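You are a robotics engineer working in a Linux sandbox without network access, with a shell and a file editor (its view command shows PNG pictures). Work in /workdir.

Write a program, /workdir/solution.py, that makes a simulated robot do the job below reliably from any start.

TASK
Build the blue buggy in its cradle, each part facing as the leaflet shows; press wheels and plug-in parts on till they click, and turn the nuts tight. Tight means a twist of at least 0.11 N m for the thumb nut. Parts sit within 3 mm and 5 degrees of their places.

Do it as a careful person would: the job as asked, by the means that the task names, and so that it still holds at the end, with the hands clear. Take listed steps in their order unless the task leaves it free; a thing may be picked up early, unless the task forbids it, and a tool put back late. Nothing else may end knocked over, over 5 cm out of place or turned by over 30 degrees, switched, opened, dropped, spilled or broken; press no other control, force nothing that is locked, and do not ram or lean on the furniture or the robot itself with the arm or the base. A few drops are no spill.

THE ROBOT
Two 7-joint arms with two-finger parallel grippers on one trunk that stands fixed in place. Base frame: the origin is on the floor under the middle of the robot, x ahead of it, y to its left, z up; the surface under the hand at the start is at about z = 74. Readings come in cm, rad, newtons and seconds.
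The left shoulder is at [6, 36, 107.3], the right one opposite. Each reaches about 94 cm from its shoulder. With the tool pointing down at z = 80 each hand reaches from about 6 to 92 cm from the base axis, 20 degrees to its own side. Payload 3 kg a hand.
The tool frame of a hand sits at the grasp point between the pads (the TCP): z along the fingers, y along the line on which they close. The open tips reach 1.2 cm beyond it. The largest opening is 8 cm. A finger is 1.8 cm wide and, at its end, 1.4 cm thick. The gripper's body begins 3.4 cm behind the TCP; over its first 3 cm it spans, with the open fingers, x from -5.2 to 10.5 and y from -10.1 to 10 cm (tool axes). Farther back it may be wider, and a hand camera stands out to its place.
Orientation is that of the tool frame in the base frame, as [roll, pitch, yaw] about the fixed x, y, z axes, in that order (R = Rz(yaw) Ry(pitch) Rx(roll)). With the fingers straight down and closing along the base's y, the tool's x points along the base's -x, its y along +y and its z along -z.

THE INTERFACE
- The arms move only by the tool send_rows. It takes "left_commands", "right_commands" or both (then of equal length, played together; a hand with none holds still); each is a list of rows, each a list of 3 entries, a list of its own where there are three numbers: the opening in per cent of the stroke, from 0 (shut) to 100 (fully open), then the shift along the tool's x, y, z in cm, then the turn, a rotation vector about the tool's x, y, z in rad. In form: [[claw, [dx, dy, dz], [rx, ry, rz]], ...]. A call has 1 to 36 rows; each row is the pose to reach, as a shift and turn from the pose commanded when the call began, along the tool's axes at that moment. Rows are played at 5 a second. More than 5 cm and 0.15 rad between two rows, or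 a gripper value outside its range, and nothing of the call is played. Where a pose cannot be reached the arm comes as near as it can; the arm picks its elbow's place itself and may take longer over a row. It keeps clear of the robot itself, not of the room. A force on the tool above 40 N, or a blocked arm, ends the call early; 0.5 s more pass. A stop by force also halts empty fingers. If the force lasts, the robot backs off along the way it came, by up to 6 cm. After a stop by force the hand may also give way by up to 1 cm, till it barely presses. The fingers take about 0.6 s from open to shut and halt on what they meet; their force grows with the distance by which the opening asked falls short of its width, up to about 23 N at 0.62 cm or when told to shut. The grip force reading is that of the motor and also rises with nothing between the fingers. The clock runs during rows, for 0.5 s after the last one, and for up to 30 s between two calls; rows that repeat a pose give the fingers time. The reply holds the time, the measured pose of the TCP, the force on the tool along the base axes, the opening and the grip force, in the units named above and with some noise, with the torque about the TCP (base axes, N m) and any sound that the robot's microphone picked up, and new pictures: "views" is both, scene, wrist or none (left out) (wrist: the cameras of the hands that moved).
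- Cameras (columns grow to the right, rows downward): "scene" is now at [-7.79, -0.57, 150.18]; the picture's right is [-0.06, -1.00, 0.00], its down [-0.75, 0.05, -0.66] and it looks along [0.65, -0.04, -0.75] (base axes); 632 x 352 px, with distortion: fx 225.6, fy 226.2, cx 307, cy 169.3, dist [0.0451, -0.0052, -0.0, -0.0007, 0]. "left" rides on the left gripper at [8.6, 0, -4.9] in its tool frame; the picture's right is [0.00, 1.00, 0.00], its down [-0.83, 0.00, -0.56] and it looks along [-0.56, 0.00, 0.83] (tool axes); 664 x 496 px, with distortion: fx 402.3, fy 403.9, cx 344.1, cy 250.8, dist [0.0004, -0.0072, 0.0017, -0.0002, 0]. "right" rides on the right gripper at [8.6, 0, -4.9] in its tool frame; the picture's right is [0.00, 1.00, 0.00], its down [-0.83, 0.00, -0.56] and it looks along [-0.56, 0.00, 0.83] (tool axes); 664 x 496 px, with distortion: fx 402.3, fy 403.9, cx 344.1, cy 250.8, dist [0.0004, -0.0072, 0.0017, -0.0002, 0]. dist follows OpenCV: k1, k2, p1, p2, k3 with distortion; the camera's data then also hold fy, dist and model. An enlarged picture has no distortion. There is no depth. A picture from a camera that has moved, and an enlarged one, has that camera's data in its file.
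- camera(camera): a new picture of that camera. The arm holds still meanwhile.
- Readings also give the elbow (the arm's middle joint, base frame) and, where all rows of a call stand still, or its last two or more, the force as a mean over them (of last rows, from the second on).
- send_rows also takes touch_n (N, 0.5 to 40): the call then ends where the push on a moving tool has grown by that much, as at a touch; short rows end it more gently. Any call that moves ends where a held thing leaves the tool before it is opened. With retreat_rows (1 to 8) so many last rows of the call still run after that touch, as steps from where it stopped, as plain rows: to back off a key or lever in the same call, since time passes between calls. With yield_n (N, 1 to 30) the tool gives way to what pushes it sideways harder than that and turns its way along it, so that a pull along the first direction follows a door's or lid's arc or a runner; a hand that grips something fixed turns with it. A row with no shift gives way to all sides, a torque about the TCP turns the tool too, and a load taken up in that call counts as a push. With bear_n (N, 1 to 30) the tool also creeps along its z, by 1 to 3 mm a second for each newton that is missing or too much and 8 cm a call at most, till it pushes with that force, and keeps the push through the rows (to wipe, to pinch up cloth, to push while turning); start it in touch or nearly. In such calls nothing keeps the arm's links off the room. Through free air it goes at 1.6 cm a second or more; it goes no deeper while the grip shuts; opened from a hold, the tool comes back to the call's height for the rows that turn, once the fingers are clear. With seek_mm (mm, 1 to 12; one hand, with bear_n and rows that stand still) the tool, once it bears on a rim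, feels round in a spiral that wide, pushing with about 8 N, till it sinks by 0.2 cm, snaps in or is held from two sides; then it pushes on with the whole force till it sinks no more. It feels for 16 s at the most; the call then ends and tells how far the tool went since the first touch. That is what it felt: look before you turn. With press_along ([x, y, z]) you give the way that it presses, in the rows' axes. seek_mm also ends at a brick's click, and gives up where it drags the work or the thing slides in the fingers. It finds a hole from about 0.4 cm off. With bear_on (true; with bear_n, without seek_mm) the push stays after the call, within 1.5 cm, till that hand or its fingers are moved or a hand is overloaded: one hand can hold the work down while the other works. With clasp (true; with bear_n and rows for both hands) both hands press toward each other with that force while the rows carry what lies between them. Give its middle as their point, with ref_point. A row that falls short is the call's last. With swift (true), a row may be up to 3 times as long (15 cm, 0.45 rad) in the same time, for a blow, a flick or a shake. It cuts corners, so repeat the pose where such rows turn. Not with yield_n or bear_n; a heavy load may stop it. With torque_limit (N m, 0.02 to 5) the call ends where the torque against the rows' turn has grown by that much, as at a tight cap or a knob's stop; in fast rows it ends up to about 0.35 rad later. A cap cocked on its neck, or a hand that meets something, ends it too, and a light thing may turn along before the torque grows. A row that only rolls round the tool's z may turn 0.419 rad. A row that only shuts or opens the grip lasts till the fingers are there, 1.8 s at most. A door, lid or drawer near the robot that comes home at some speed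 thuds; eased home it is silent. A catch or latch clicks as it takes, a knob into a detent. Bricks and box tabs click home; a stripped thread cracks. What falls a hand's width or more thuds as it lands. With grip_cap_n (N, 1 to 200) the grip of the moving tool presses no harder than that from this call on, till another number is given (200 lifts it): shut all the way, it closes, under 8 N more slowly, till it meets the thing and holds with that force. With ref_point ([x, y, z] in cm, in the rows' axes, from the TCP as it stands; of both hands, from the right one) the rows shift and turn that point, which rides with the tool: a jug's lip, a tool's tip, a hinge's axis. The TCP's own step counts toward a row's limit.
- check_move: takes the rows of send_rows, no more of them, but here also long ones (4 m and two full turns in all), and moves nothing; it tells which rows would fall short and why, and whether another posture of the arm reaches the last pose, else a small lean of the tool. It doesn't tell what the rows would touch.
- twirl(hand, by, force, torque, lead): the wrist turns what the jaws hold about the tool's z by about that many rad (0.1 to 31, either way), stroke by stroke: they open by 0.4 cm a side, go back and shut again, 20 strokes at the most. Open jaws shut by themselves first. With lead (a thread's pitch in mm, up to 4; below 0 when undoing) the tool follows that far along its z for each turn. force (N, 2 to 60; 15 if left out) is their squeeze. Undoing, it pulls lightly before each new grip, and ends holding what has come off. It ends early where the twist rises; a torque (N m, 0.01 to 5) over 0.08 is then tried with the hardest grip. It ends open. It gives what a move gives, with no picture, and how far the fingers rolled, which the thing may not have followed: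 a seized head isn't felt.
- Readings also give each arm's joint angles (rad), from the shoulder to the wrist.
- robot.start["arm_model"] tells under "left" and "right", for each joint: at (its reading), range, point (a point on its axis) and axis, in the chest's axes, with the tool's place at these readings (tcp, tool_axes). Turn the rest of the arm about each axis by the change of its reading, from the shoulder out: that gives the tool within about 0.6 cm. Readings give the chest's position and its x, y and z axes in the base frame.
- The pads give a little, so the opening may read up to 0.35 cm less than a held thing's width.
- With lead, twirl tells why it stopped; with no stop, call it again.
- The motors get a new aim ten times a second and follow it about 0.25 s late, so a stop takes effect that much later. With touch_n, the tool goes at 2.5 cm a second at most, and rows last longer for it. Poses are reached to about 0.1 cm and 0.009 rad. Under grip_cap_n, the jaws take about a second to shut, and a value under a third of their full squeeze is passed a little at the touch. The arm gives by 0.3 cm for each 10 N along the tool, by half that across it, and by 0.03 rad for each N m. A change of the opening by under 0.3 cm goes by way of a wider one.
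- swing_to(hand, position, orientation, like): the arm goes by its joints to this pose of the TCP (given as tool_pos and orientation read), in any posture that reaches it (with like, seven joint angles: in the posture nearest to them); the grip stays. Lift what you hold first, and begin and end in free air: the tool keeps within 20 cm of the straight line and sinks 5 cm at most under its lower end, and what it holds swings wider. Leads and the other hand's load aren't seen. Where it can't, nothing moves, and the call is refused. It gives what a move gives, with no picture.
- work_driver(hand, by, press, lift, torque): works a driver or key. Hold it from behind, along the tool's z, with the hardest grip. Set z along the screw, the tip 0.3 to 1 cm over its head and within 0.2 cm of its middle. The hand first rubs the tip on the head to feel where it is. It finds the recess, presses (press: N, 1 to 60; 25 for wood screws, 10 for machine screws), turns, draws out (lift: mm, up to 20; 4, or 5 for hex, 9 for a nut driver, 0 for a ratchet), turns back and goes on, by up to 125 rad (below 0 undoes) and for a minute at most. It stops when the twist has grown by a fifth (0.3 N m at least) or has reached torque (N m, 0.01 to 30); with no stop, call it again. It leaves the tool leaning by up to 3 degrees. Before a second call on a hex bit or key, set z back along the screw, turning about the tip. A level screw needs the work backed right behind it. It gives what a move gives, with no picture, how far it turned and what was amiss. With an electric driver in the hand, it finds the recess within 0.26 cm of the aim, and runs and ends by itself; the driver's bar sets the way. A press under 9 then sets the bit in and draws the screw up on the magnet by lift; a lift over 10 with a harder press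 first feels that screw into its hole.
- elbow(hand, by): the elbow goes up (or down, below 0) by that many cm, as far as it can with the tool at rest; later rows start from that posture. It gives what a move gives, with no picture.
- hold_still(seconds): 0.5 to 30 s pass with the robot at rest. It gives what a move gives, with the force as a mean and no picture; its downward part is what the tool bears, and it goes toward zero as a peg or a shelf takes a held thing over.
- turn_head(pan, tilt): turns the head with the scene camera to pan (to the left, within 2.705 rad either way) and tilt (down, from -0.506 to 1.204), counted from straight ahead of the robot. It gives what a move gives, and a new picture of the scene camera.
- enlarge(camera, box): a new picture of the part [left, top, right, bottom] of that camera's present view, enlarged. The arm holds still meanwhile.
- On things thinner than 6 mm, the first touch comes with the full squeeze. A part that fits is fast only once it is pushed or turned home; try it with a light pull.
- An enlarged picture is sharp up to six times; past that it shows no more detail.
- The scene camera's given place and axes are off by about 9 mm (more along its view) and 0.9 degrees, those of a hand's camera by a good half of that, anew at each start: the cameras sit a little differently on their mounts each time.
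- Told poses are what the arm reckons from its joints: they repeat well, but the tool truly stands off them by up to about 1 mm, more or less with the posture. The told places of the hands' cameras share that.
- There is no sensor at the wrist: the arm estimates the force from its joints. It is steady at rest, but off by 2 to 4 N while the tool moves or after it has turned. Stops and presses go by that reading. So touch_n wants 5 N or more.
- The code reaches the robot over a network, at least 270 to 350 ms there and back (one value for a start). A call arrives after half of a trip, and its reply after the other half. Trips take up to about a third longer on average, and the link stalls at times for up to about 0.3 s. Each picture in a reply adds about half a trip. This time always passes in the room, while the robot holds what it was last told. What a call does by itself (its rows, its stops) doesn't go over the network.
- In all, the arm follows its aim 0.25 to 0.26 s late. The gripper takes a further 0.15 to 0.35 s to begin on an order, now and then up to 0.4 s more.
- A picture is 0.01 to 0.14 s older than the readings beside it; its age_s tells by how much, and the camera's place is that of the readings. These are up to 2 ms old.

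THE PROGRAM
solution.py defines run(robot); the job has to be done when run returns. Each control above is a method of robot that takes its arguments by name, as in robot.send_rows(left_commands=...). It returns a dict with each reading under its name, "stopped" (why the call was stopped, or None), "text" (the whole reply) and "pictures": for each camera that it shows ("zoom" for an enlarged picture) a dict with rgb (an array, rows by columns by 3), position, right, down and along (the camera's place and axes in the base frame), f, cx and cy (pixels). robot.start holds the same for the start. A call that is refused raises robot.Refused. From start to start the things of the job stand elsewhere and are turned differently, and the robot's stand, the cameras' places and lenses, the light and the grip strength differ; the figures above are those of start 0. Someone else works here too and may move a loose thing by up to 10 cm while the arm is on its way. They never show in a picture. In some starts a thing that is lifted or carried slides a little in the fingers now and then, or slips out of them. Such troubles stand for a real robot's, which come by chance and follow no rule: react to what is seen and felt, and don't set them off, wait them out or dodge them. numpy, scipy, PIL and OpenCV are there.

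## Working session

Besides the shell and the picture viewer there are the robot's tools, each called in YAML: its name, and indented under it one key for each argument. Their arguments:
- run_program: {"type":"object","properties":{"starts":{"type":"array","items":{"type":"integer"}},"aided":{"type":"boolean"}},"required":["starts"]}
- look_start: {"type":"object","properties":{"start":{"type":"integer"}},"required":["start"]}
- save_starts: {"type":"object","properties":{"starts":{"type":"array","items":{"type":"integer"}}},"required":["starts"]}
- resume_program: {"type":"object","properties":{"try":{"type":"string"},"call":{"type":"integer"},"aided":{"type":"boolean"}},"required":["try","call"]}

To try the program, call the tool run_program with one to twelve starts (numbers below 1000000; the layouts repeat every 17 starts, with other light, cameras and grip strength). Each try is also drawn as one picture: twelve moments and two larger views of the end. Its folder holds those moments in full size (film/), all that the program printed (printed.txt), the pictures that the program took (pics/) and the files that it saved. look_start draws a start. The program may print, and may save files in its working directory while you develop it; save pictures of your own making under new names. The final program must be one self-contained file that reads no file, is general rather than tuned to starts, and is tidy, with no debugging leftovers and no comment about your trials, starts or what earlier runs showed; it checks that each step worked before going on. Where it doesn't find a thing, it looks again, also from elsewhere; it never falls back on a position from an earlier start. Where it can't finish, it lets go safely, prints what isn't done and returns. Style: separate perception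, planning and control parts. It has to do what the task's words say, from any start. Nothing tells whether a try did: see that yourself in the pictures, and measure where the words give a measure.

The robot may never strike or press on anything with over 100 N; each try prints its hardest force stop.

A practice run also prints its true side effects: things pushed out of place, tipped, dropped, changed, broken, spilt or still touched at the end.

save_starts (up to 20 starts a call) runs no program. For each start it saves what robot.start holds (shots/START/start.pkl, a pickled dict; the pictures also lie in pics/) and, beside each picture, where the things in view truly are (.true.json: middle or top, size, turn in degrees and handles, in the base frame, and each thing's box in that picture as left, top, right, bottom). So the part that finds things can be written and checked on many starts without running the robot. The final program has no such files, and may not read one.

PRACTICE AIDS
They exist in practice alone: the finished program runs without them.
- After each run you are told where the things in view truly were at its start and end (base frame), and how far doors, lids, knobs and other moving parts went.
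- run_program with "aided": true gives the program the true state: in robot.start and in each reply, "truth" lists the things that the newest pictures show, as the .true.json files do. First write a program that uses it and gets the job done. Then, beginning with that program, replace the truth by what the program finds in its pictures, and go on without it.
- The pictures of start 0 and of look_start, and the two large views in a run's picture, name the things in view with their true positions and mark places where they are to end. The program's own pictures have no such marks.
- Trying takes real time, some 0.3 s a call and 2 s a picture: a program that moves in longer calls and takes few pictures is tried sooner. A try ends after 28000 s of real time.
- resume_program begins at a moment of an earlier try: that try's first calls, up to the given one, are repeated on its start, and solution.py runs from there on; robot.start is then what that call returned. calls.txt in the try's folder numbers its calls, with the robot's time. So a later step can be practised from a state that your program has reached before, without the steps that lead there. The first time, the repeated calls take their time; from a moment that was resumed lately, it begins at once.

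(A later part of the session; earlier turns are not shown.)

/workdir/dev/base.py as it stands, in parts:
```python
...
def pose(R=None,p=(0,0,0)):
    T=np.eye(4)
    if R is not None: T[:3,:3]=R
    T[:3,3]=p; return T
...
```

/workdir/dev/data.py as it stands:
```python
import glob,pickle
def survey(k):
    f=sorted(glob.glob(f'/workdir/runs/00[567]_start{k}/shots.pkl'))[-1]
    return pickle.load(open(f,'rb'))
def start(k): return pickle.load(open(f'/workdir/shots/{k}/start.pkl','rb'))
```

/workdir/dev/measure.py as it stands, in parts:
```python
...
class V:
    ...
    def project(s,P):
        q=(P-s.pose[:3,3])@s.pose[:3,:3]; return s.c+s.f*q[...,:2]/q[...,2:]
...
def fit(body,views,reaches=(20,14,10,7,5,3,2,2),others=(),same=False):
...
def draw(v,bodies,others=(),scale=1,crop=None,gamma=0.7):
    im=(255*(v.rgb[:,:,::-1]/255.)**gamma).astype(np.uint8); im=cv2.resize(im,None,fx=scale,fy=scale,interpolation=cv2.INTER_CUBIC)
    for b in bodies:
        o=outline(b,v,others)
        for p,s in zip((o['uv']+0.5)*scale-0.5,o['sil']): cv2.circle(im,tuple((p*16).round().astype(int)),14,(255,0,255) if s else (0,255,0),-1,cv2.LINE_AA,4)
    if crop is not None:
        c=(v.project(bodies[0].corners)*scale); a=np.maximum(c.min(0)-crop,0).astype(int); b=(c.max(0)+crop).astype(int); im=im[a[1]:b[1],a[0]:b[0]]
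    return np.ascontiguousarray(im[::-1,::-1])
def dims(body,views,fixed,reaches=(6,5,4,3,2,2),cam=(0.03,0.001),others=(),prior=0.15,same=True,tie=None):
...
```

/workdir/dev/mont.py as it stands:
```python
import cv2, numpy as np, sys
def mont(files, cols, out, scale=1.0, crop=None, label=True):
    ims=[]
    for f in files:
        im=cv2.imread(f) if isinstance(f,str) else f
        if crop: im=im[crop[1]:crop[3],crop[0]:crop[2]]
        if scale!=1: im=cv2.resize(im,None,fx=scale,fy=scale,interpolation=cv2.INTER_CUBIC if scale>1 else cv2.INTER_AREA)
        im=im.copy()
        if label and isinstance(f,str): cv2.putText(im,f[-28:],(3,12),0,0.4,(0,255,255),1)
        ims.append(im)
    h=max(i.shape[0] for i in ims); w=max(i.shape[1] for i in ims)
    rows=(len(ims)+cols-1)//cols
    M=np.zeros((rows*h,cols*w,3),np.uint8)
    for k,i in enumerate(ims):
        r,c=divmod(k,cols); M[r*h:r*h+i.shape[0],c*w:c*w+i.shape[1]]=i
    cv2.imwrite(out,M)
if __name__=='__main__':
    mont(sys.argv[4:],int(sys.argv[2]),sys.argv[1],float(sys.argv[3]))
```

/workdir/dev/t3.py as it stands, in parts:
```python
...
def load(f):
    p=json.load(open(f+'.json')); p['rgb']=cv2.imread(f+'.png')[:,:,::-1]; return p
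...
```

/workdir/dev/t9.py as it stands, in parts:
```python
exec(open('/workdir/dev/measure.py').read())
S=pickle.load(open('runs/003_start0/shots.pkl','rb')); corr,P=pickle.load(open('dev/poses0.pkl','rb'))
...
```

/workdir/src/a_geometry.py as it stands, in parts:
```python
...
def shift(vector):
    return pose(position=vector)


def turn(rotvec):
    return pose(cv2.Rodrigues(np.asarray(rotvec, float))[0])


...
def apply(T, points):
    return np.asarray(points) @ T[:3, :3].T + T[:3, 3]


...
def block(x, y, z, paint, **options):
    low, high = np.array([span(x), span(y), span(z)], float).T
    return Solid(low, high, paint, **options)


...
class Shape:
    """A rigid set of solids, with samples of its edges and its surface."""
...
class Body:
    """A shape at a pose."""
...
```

View /workdir/dev/v.png

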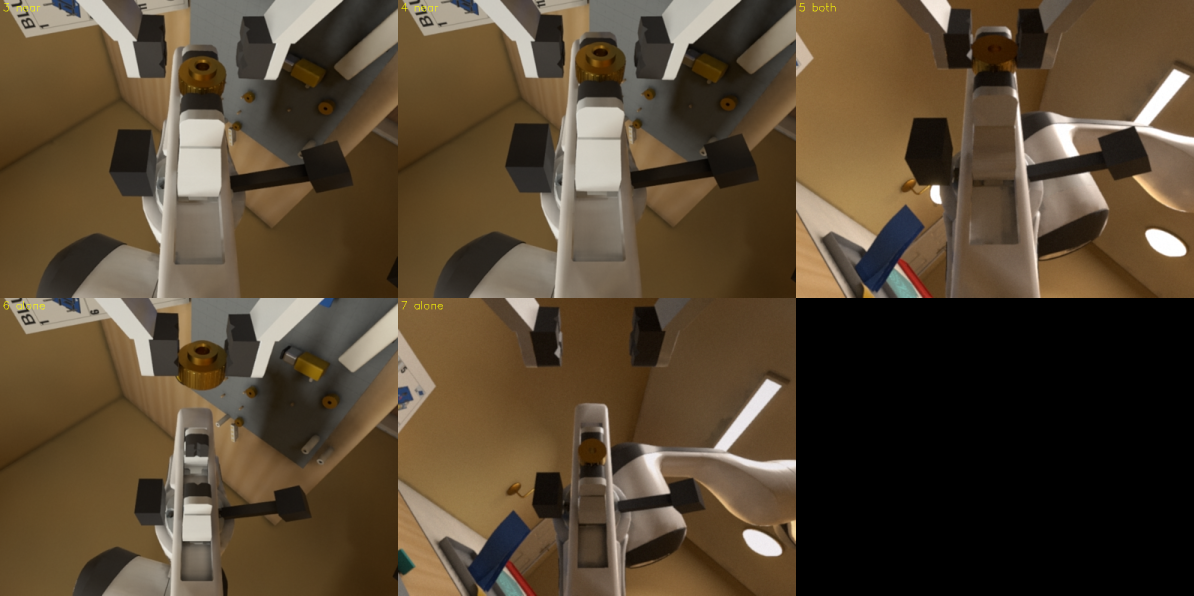

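```bash
cd /workdir
cat > dev/t10.py <<'EOF'
exec(open('/workdir/dev/measure.py').read())
from data import *
corr,P=pickle.load(open('/workdir/dev/poses0.pkl','rb'))
S=survey(0); vs=[V(p,corr[p['hand']]) for p in S[:12]]
S3=pickle.load(open('/workdir/runs/003_start0/shots.pkl','rb'))
C=shift([58.02,1.03,78.38]); ch=Body(CHASSIS,C.copy()); print(fit(ch,vs,(4,3,2,2)),ch.pose[:3,3])
def ortho(v,z,x0,x1,y0,y1,k):
    x,y=np.meshgrid(np.arange(x1,x0,-1/k),np.arange(y1,y0,-1/k),indexing='ij'); uv=v.project(apply(C,np.stack([x,y,x*0+z],-1))).astype(np.float32)
    im=cv2.remap(v.rgb[:,:,::-1],uv[...,0],uv[...,1],cv2.INTER_CUBIC).copy()
    for a in range(int(np.ceil(x0/5))*5,x1,5):
        for b in range(int(np.ceil(y0/5))*5,y1,5): cv2.circle(im,(int((y1-b)*k),int((x1-a)*k)),1,(0,255,0),-1)
        cv2.putText(im,str(a),(0,int((x1-a)*k)),0,0.4,(0,255,255))
    for b in range(int(np.ceil(y0/5))*5,y1,5): cv2.putText(im,str(b),(int((y1-b)*k),12),0,0.4,(0,255,255))
    return im
mont([ortho(vs[0],-2.58,-22,22,0,40,20),ortho(vs[6],-2.58,-22,22,-40,0,20)],2,'/workdir/dev/v.png')
board=Body(Shape([block((-15,15),(-34.5,34.5),(-4.38,-2.58),'mat')],1.5),C.copy())
dims(board,vs,[(0,5),(0,2)],reaches=(8,6,4,3,2),others=[ch],prior=1)
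cr=Body(Shape([block((-8,-7.2),1.5,(-2.58,0),'wood'),block((7.2,8),1.5,(-2.58,0),'wood'),block((2,4.4),(5,5.8),(-2.58,0),'wood'),block((2,4.4),(-5,-5.8),(-2.58,0),'wood'),block(6.5,3.6,(-2.58,-0.4),'wood'),block(7,4.8,(-0.4,0),'blue')],0.4),C.copy())
dims(cr,[vs[i] for i in (1,2,3,4,7,8,9,10)],[(5,q) for q in range(6)]+[(i,2) for i in range(5)],reaches=(6,5,4,3,2,2),prior=0.5)
EOF
python3 dev/t10.py
```

```text
(np.float32(0.7120834), np.float64(0.466366978748402)) [58.05320376  1.01353587 78.35769787]
   mat  [-15.161?,15.161?] [-34.328?,34.328?] [-4.380,-2.580]
  med res 0.39 pos [58.12  1.1  78.15] rpy [-0.1 -0.1  0.1]
   wood  [-7.660,-7.149] [-1.503,1.511] [-2.580,0.007]
   wood  [7.225,7.736] [-1.513,1.476] [-2.580,0.018]
   wood  [2.073,4.470] [4.941,5.487] [-2.580,0.020]
   wood  [2.035,4.454] [-5.482,-4.985] [-2.580,0.048]
   wood  [-7.003,6.544] [-3.603,3.612] [-2.580,-0.263?]
   blue  [-7.000,7.000] [-4.800,4.800] [-0.400,-0.000]
  med res 0.38 pos [58.01  1.04 78.3 ] rpy [-0.  -0.1  0.1]
```

View /workdir/dev/v.png

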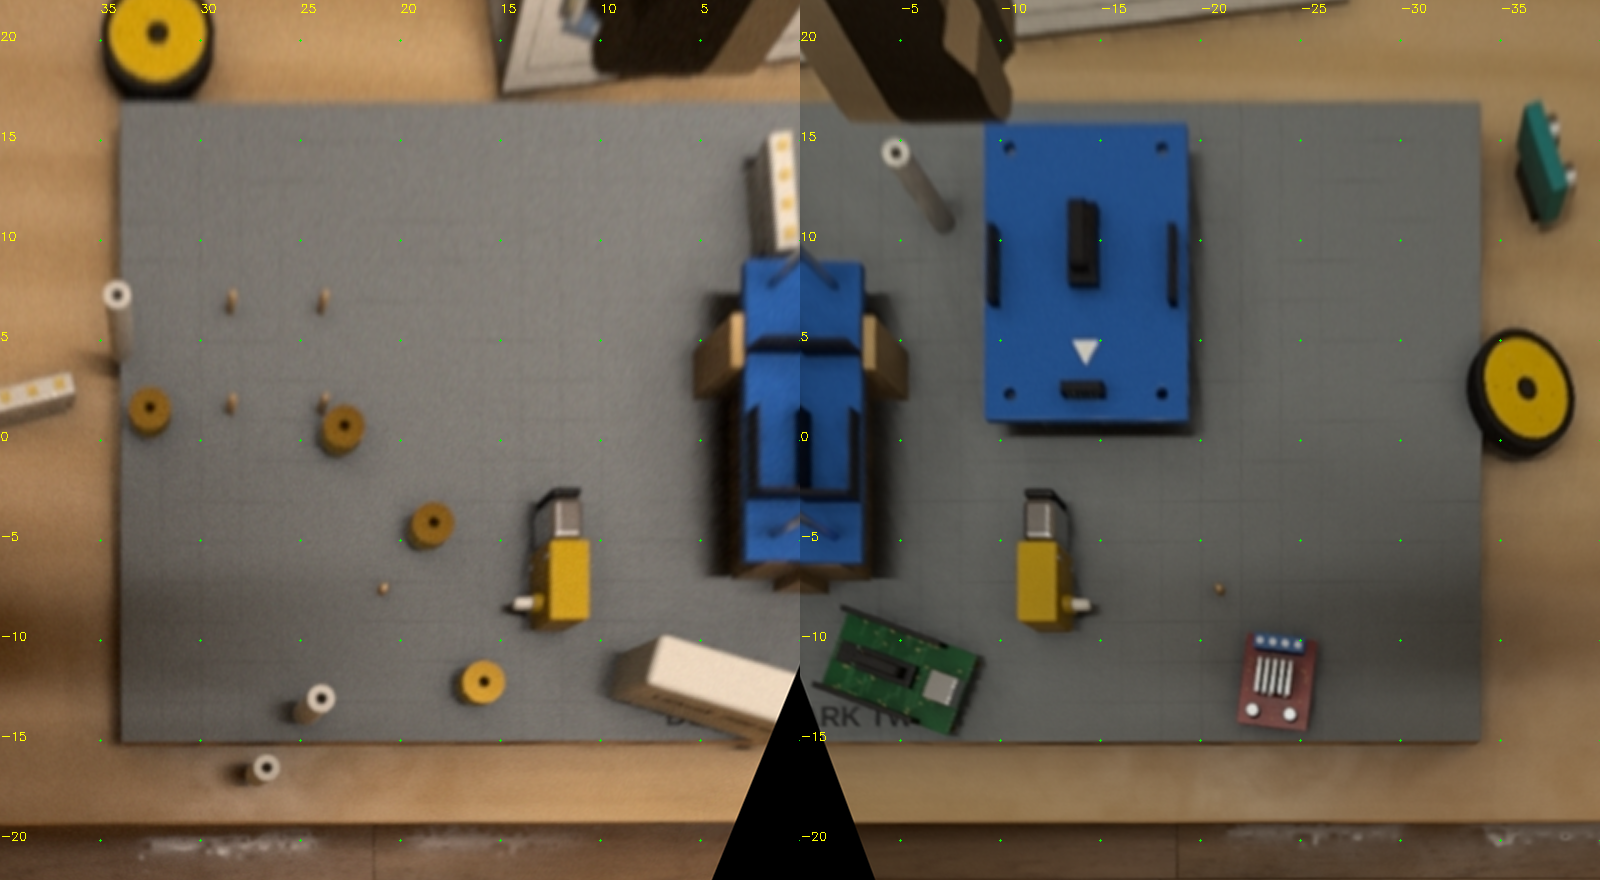

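```bash
cd /workdir && cat > dev/t11.py <<'EOF'
exec(open('/workdir/dev/measure.py').read())
from data import *
corr,P=pickle.load(open('/workdir/dev/poses0.pkl','rb'))
S=survey(0); vs=[V(p,corr[p['hand']]) for p in S[:12]]; sc=V(S[12])
best=None
for lean in (20,25,30,35,40):
    b=Body(Shape([block((0,0.3),21,(0,29.7),'white')],1.0),shift([58+21,1-6.6,74.15])@turn(Z*6*DEG)@turn(Y*lean*DEG))
    r=fit(b,[vs[i] for i in (0,1,2,3,4,5,6,8,9,10,11)],(25,20,14,10,7,5,3,2,2)); print(lean,r,b.pose[:3,3].round(2),Rotation.from_matrix(b.pose[:3,:3]).as_euler('xyz',degrees=True).round(1))
    if best is None or r[0]>best[0]: best=r[0],b
b=best[1]
mont([cv2.resize(draw(sc,[b],scale=2)[::-1,::-1],None,fx=1,fy=1)],1,'/workdir/dev/v2.png')
im=cv2.imread('/workdir/dev/v2.png'); mont([draw(vs[i],[b]) for i in (5,11)],1,'/workdir/dev/v2.png',0.7); im2=cv2.imread('/workdir/dev/v2.png')
cv2.imwrite('/workdir/dev/v.png',np.hstack([im[:len(im2)],im2]))
EOF
python3 dev/t11.py
```

```text
20 (np.float32(0.77235377), np.float64(0.3351840049854956)) [79.35 -5.46 74.43] [ 0.1 29.1  6.9]
25 (np.float32(0.767168), np.float64(0.3379731183047747)) [79.36 -5.46 74.43] [ 0.1 29.2  6.9]
30 (np.float32(0.7659695), np.float64(0.3370185488086999)) [79.36 -5.45 74.43] [ 0.1 29.2  6.9]
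35 (np.float32(0.7718977), np.float64(0.3318958037775198)) [79.36 -5.46 74.43] [ 0.1 29.1  6.9]
40 (np.float32(0.7700134), np.float64(0.3390503793517633)) [79.36 -5.46 74.43] [ 0.1 29.2  6.9]
```

View /workdir/dev/v.png

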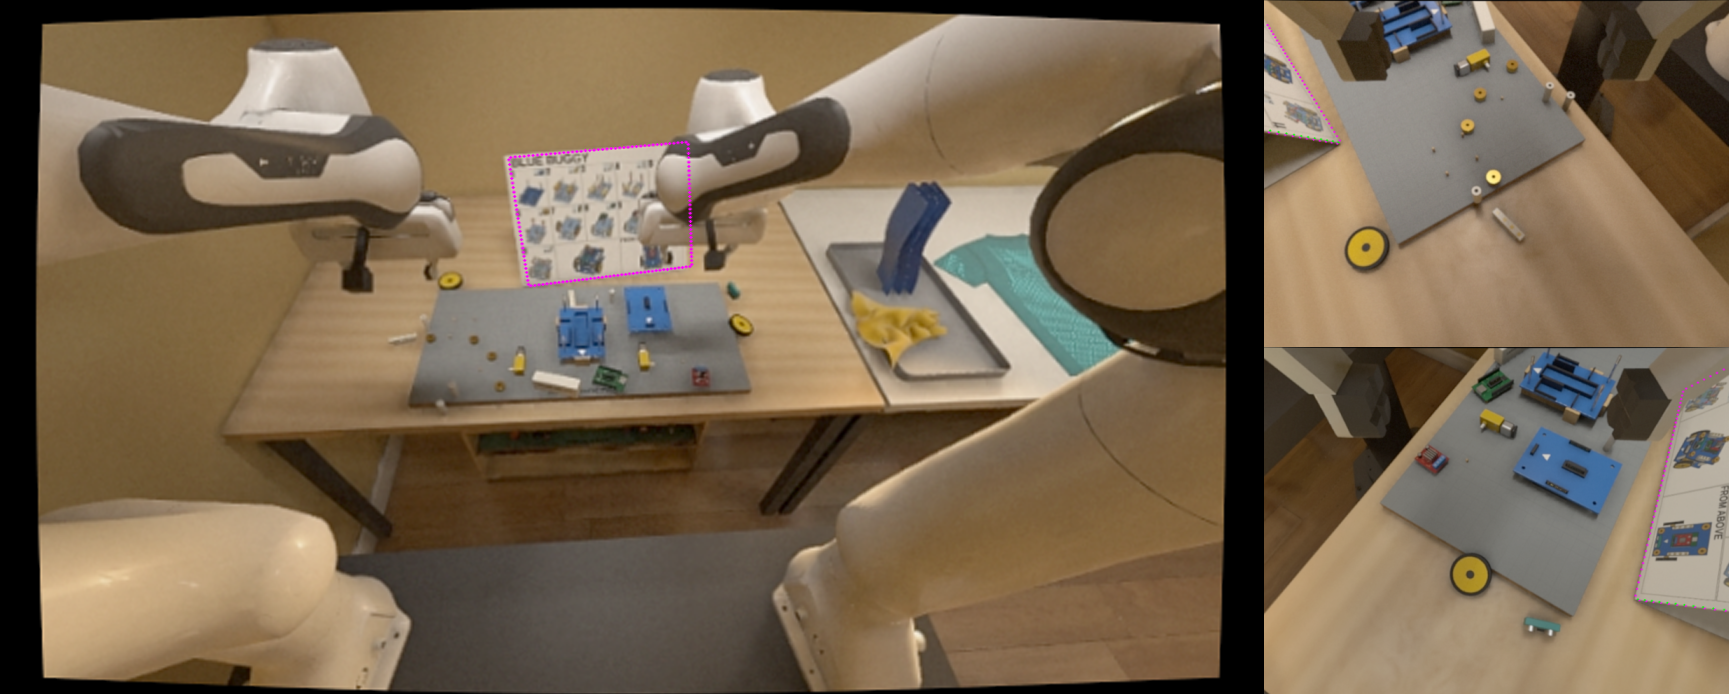

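```bash
cd /workdir && cat > src/b_kit.py <<'EOF'


# ======================================================================================
# The kit
# ======================================================================================
# A part's axes are those that it has on the finished buggy: x to the rear and z up. Seats
# are given from the middle of the top of the chassis plate.

# Paint: log brightness and its spread, (R - G) and (G - B) as shares of R + G + B, all
# relative to the grey mat under the same light.
PAINTS = {
    'mat': (0, 0.15, 0, 0), 'wood': (0.2, 0.2, 0.13, 0.13), 'paper': (0.3, 0.3, 0.03, 0.03),
    'white': (0.3, 0.4, 0.03, 0.03), 'black': (-1.2, 0.4, 0, 0), 'steel': (0, 0.5, 0.03, 0.03),
    'yellow': (0, 0.35, 0.13, 0.38), 'brass': (-0.3, 0.4, 0.18, 0.3), 'red': (-0.5, 0.3, 0.45, 0),
    'green': (-0.8, 0.3, -0.25, 0.25), 'teal': (-0.4, 0.3, -0.3, 0.05), 'blue': (-0.1, 0.35, -0.2, -0.25)}
PAINT_NAMES = list(PAINTS)
SIDES = (1, -1)
POSTS = [(x, y) for x in (5.8, -5.8) for y in (3.6, -3.6)]
TABLE_HEIGHT = 74.0
TABLE_LEVEL, BOARD_LEVEL, DECK_LEVEL = -4.4, -2.6, 4.2

TABLE = Shape([block((-20, 50), 56, (TABLE_LEVEL - 3, TABLE_LEVEL), 'wood')])
BOARD = Shape(
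    [block((-15, 17), 34, (BOARD_LEVEL - 0.02, BOARD_LEVEL), 'mat'),
     block((-15, 17), 34, (TABLE_LEVEL, BOARD_LEVEL - 0.02), 'wood', outlined=False)], 1.5)
CRADLE = Shape(
    [block(6.6, 3.6, (BOARD_LEVEL, -0.4), 'wood')]
    + [block((7.2 * s, 7.7 * s), 1.5, (BOARD_LEVEL, 0), 'wood') for s in SIDES]
    + [block((2.05, 4.45), (5 * s, 5.5 * s), (BOARD_LEVEL, 0), 'wood') for s in SIDES], 0.6)
PEGS = Shape([rod(x, y, (BOARD_LEVEL, BOARD_LEVEL + 1), 0.2, 'wood')
              for x, y in [(-7.5, 21), (-7.5, -21), *itertools.product((1.5, 6.5), (24, 28.5))]])
LEAFLET = Shape([block((0, 0.3), 21, (0.4, 30.1), 'paper')], 1.5)
LEAFLET_LEAN = turn(29.5 * DEG * Y)

CHASSIS = Shape(
    [block(7, 4.8, (-0.4, 0), 'blue', fillet=0.08), block((-6.2, -5.55), 0.3, (0, 0.02), 'white', outlined=False)]
    + [rod(x, y, (-0.2, 5.2), 0.23, 'steel', fillet=0.15) for x, y in POSTS]
    + [solid for s in SIDES for solid in (
        block(4.91, (1.26 * s, 1.5 * s), (0, 0.8), 'black'),
        block((4.66 * s, 4.91 * s), 1.5, (0, 0.8), 'black'),
        block((-4.0, -0.1), (2.27 * s, 2.57 * s), (0, 1.48), 'black'),
        block((-4.0, -0.1), (4.58 * s, 4.8 * s), (0, 0.6), 'black'),
        block((-4.26, -3.96), (2.27 * s, 4.8 * s), (0, 0.9), 'black'),
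        block((2.55, 2.85), (2.27 * s, 4.8 * s), (0, 0.9), 'black'))], 0.5)
DECK = Shape(
    [block(7, 4.8, (-0.4, 0), 'blue', fillet=0.06), block((-3.8, -3.35), 0.25, (0, 0.02), 'white', outlined=False),
     block((-0.9, 2.9), 0.7, (0, 0.5), 'black'), block((-0.5, 2.5), 0.4, (0.5, 1.1), 'black'),
     block((-6.1, -5.5), 1, (0, 0.6), 'black')]
    + [block(1.8, (4.0 * s, 4.4 * s), (0, 0.6), 'black') for s in SIDES]
    + [block((-3.7, 1.9), (2.87 * s, 4.27 * s), (-1.95, -0.4), 'black') for s in SIDES]
    + [rod(x, y, (0, 0.005), 0.29, 'black') for x, y in POSTS], 0.5)
MOTOR = Shape(
    [block((-3.2, 0.6), 0.95, 1.1, 'yellow', fillet=0.2), block((0.6, 2.7), 0.8, 1, 'steel', fillet=0.45),
     block((2.7, 3.2), 0.7, 0.9, 'black', fillet=0.2),
     rod(-2.1, (0.95, 1.35), 0, 0.43, 'yellow'), rod(-2.1, (1.25, 2.15), 0, 0.27, 'white', fillet=0.1)], 0.3)
BATTERY = Shape([block(4.6, 1.2, 1.65, 'white', fillet=0.25)], 0.4)
SPACER = Shape([rod(0, 0, (-1.9, 1.9), 0.6, 'white'), rod(0, 0, (-1.905, 1.905), 0.27, 'black')], 0.2)
NUT = Shape([rod(0, 0, (0.3, 1.2), 1, 'brass'), rod(0, 0, (0, 0.3), 0.6, 'brass'),
             rod(0, 0, (1, 1.205), 0.28, 'black'), rod(0, 0, (-0.005, 0.2), 0.33, 'black')], 0.2)
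WHEEL = Shape([rod(0, 0, (0.4, 1.4), 2.9, 'black'), rod(0, 0, (0.395, 1.405), 2.4, 'yellow'),
               rod(0, 0, (1, 1.41), 0.6, 'black'), rod(0, 0, (0, 0.4), 0.65, 'yellow'),
               rod(0, 0, (-0.005, 0.2), 0.33, 'black')], 0.35)
COMPUTER = Shape(
    [block(3.3, 2.1, (0.8, 0.96), 'green'), block((1.95, 3.25), 0.7, (0.96, 1.7), 'steel'),
     block((-1.8, 1.0), 0.6, (0.96, 1.4), 'black'), block((-1.5, 0.7), 0.3, (1.4, 2.0), 'black'),
     block((-3, -2.1), 0.55, (0.96, 1.1), 'black'), block(1.74, 0.64, (0.1, 0.8), 'black')]
    + [block((-3.1, 1.9), (1.82 * s, 2.1 * s), (0.96, 1.8), 'black') for s in SIDES]
    + [rod(2.9 * a, 1.7 * b, (0, 0.8), 0.21, 'brass') for a in SIDES for b in SIDES], 0.3)
DRIVER = Shape(
    [block(2.2, 1.7, (0.8, 0.96), 'red'), block((-2.05, -1.35), 1.2, (0.96, 1.8), 'blue'),
     block(0.8, 0.8, (0.96, 2.3), 'steel'), block(1.38, 0.58, (0, 0.8), 'black')]
    + [rod(1.6, 0.9 * s, (0.96, 1.7), 0.32, 'black') for s in SIDES], 0.25)
SENSOR = Shape(
    [block(0.45, 2.2, (0.9, 3.0), 'teal', fillet=0.1), block(0.65, 1.38, (0, 0.9), 'black')]
    + [solid for s in SIDES for solid in (rod((-1.05, -0.45), 1.25 * s, 1.95, 0.75, 'steel'),
                                          rod((-1.06, -1), 1.25 * s, 1.95, 0.6, 'black'))], 0.25)
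STRIP = Shape(
    [block(2.8, 0.55, (0.88, 1.58), 'white', fillet=0.12), block(2.16, 0.53, (0, 0.88), 'white')]
    + [block((x - 0.26, x + 0.26), 0.26, (1.58, 1.6), 'yellow') for x in (-2.1, -0.7, 0.7, 2.1)], 0.25)
EOF
cat > dev/t12.py <<'EOF'
exec(open('/workdir/dev/measure.py').read())
from data import *
import matplotlib; 
EOF
python3 -c "import matplotlib" 2>&1 | tail -1
cat > dev/t12.py <<'EOF'
exec(open('/workdir/dev/measure.py').read())
corr,P=pickle.load(open('/workdir/dev/poses0.pkl','rb'))
P['sensor']=shift([0,0,-.1])@P['sensor']; P['strip']=shift([0,0,-.18])@P['strip']
S=pickle.load(open('/workdir/runs/003_start0/shots.pkl','rb')); ims=[]
print([s['tag'] for s in S])
for n in ('motor','computer','driver','sensor','strip','wheel'):
    b=Body(globals()[n.upper()],P[n]); vs=[V(p,corr[p['hand']]) for p in S if p['tag']==n]
    print(n,fit(b,vs,(5,3,2,2)),b.pose[:3,3].round(2))
    for v in vs[:2]: ims.append(draw(v,[b]))
mont(ims,4,'/workdir/dev/v.png',0.7)
EOF
python3 dev/t12.py
```

```text
ModuleNotFoundError: No module named 'matplotlib'
['cal', 'chassis', 'cal', 'chassis', 'cal', 'chassis', 'cal', 'chassis', 'cal', 'chassis', 'cal', 'chassis', 'cal', 'chassis', 'cal', 'chassis', 'motor', 'motor', 'motor', 'motor', 'motor', 'deck', 'deck', 'deck', 'deck', 'deck', 'computer', 'computer', 'computer', 'computer', 'computer', 'driver', 'driver', 'driver', 'driver', 'driver', 'sensor', 'sensor', 'sensor', 'sensor', 'wheel', 'wheel', 'wheel', 'cal', 'chassis', 'cal', 'chassis', 'cal', 'chassis', 'cal', 'chassis', 'cal', 'chassis', 'cal', 'chassis', 'cal', 'chassis', 'cal', 'chassis', 'battery', 'battery', 'battery', 'battery', 'battery', 'nut', 'nut', 'nut', 'spacer', 'spacer', 'spacer', 'strip', 'strip', 'strip', 'strip', 'strip']
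motor (np.float32(0.54667187), np.float64(0.665710326544084)) [ 51.62 -11.73  76.91]
computer (np.float32(0.5336199), np.float64(0.7565088392318764)) [46.31 -4.47 75.81]
driver (np.float32(0.5706612), np.float64(0.7124794551400634)) [ 45.85 -22.88  75.8 ]
sensor (np.float32(0.67347693), np.float64(0.41898430638953305)) [ 71.8  -36.    73.91]
strip (np.float32(0.60325074), np.float64(0.6596504631344229)) [60.53 40.16 74.02]
wheel (np.float32(0.6255316), np.float64(0.4465700584655694)) [ 60.53 -34.71  74.73]
```

View /workdir/dev/v.png

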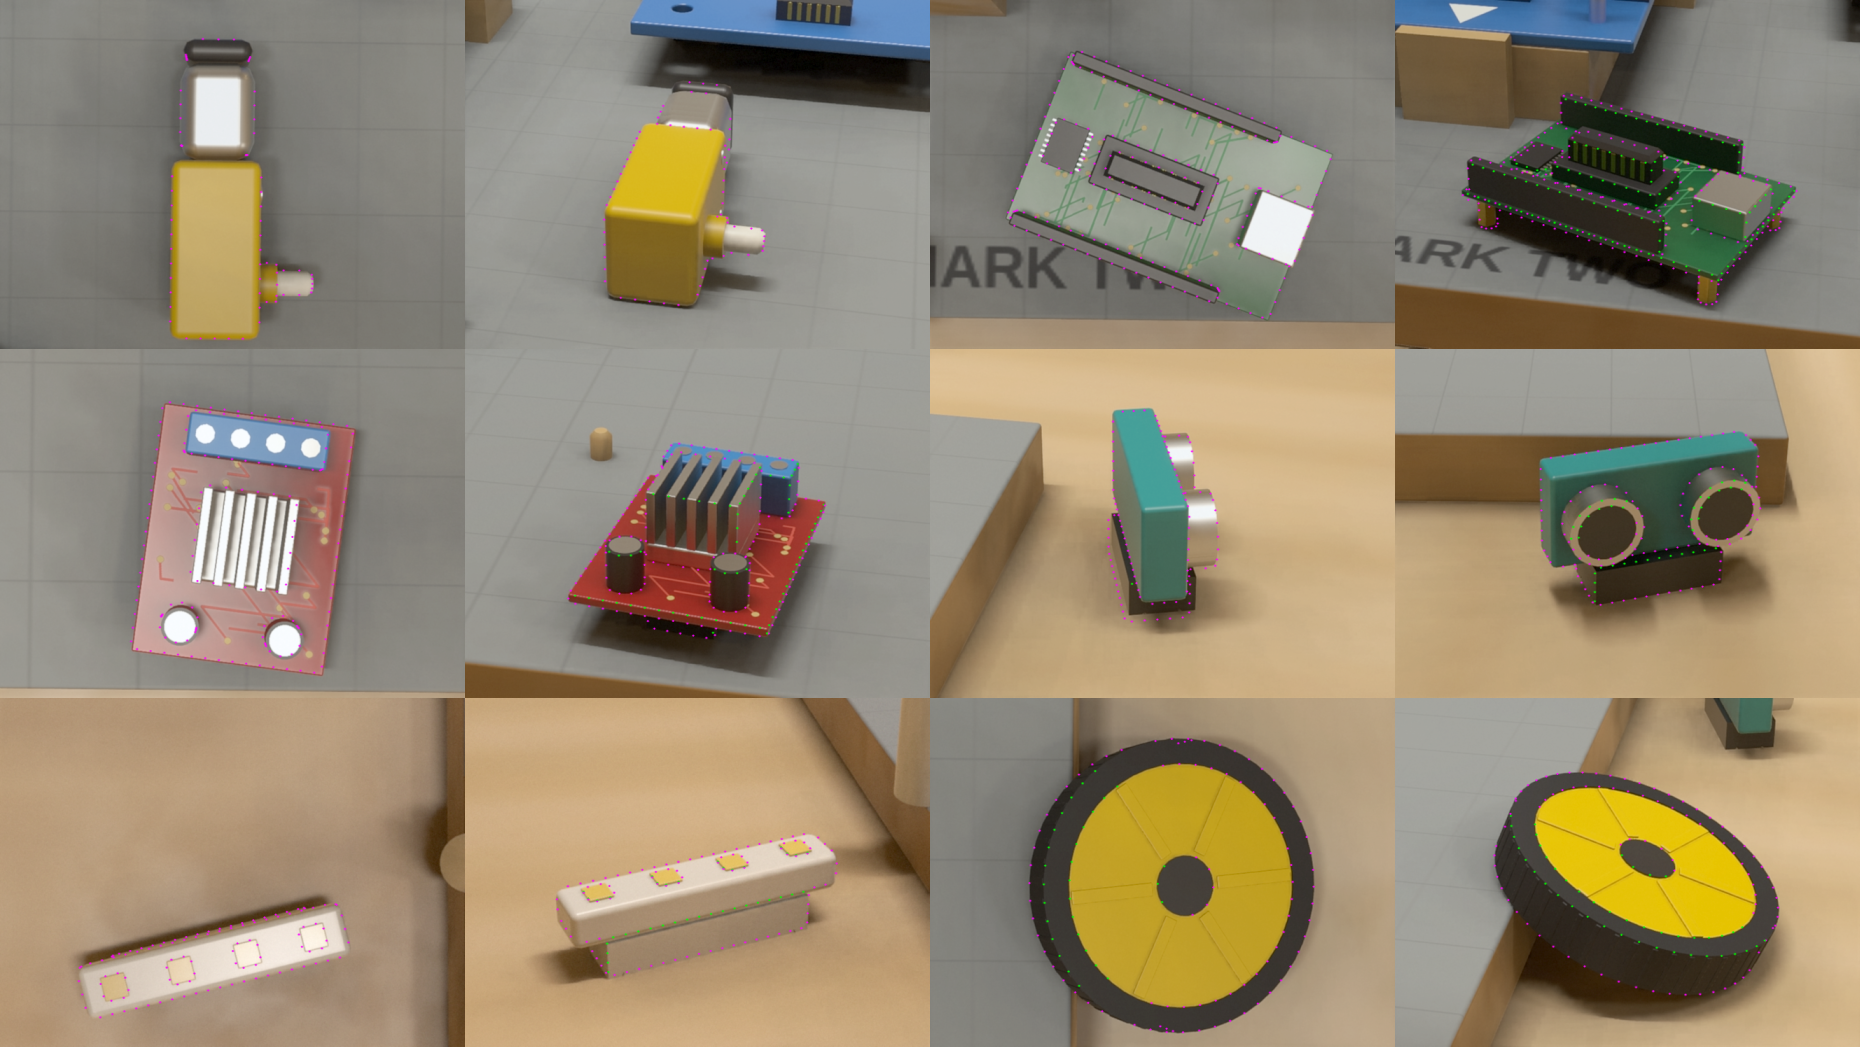

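```bash
cd /workdir && cat > dev/t12.py <<'EOF'
exec(open('/workdir/dev/measure.py').read())
GAMMA=1.6
corr,P=pickle.load(open('/workdir/dev/poses0.pkl','rb'))
S=pickle.load(open('/workdir/runs/003_start0/shots.pkl','rb'))
SENSOR = Shape(
    [block(0.45, 2.2, (0.85, 2.9), 'teal', fillet=0.1), block(0.58, 1.35, (0, 0.85), 'black')]
    + [solid for s in SIDES for solid in (rod((-1.05, -0.45), 1.25 * s, 1.85, 0.75, 'steel'),
                                          rod((-1.06, -1), 1.25 * s, 1.85, 0.6, 'black'))], 0.25)
P['sensor']=shift([0,0,-.13])@P['sensor']
for n,fx in (('sensor',[(0,3),(0,4),(1,2)]),('motor',[(0,0),(0,1),(0,2)])):
    b=Body(globals()[n.upper()],P[n]); vs=[V(p,corr[p['hand']]) for p in S if p['tag']==n]
    dims(b,vs,fx,reaches=(14,12,10,8,6,4,3,2,2))
b=Body(SENSOR,P['sensor']); vs=[V(p,corr[p['hand']]) for p in S if p['tag']=='sensor']
mont([draw(v,[b],crop=20) for v in vs],4,'/workdir/dev/v.png',1.0)
EOF
python3 dev/t12.py; grep -h -o '"range finder[^}]*' shots/*/pics/*.true.json | head -3; python3 - <<'EOF'
import pickle,glob
seen=set()
for f in glob.glob('/workdir/runs/01[3]*/shots.pkl')+glob.glob('/workdir/runs/009_start0/shots.pkl'):
    for s in pickle.load(open(f,'rb')):
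        for t in s['read'].get('truth',[]):
            if t['name'] in('range finder','light bar') and t['name'] not in seen: seen.add(t['name']); print(t)
EOF
```

```text
   teal  [-0.450,0.450] [-2.208,2.200] [0.801,2.908]
   black  [-0.778,0.582] [-1.387,1.375] [-0.000,1.085]
   steel rod [-1.057,-0.455] [0.496,2.001] [1.100,2.606]
   black rod [-1.064,-1.004] [0.649,1.851] [1.253,2.455]
   steel rod [-1.056,-0.454] [-2.011,-0.504] [1.099,2.607]
   black rod [-1.062,-1.002] [-1.858,-0.657] [1.254,2.455]
  med res 0.11 pos [ 71.79 -36.    74.02] rpy [ -0.    0.1 108.6]
   yellow  [-3.200,0.603] [-0.950,0.933] [-1.100,1.196]
   steel  [0.610,2.720] [-0.825,0.801] [-1.000,1.020]
   black  [2.744,3.209] [-0.734,0.708] [-0.928,0.924]
   yellow rod [-2.529,-1.667] [0.949?,1.347] [-0.444,0.419]
   white rod [-2.374,-1.833] [1.277,2.134] [-0.286,0.254]
  med res 0.2 pos [ 51.61 -11.73  76.91] rpy [-179.6   -0.1    0. ]
{'name': 'range finder', 'centre': [71.9, -36.2, 75.4], 'size': [4.4, 1.6, 2.9], 'yaw': 19.0, 'tilt': 0, 'foot_top_z': [74.0, 76.9]}
```

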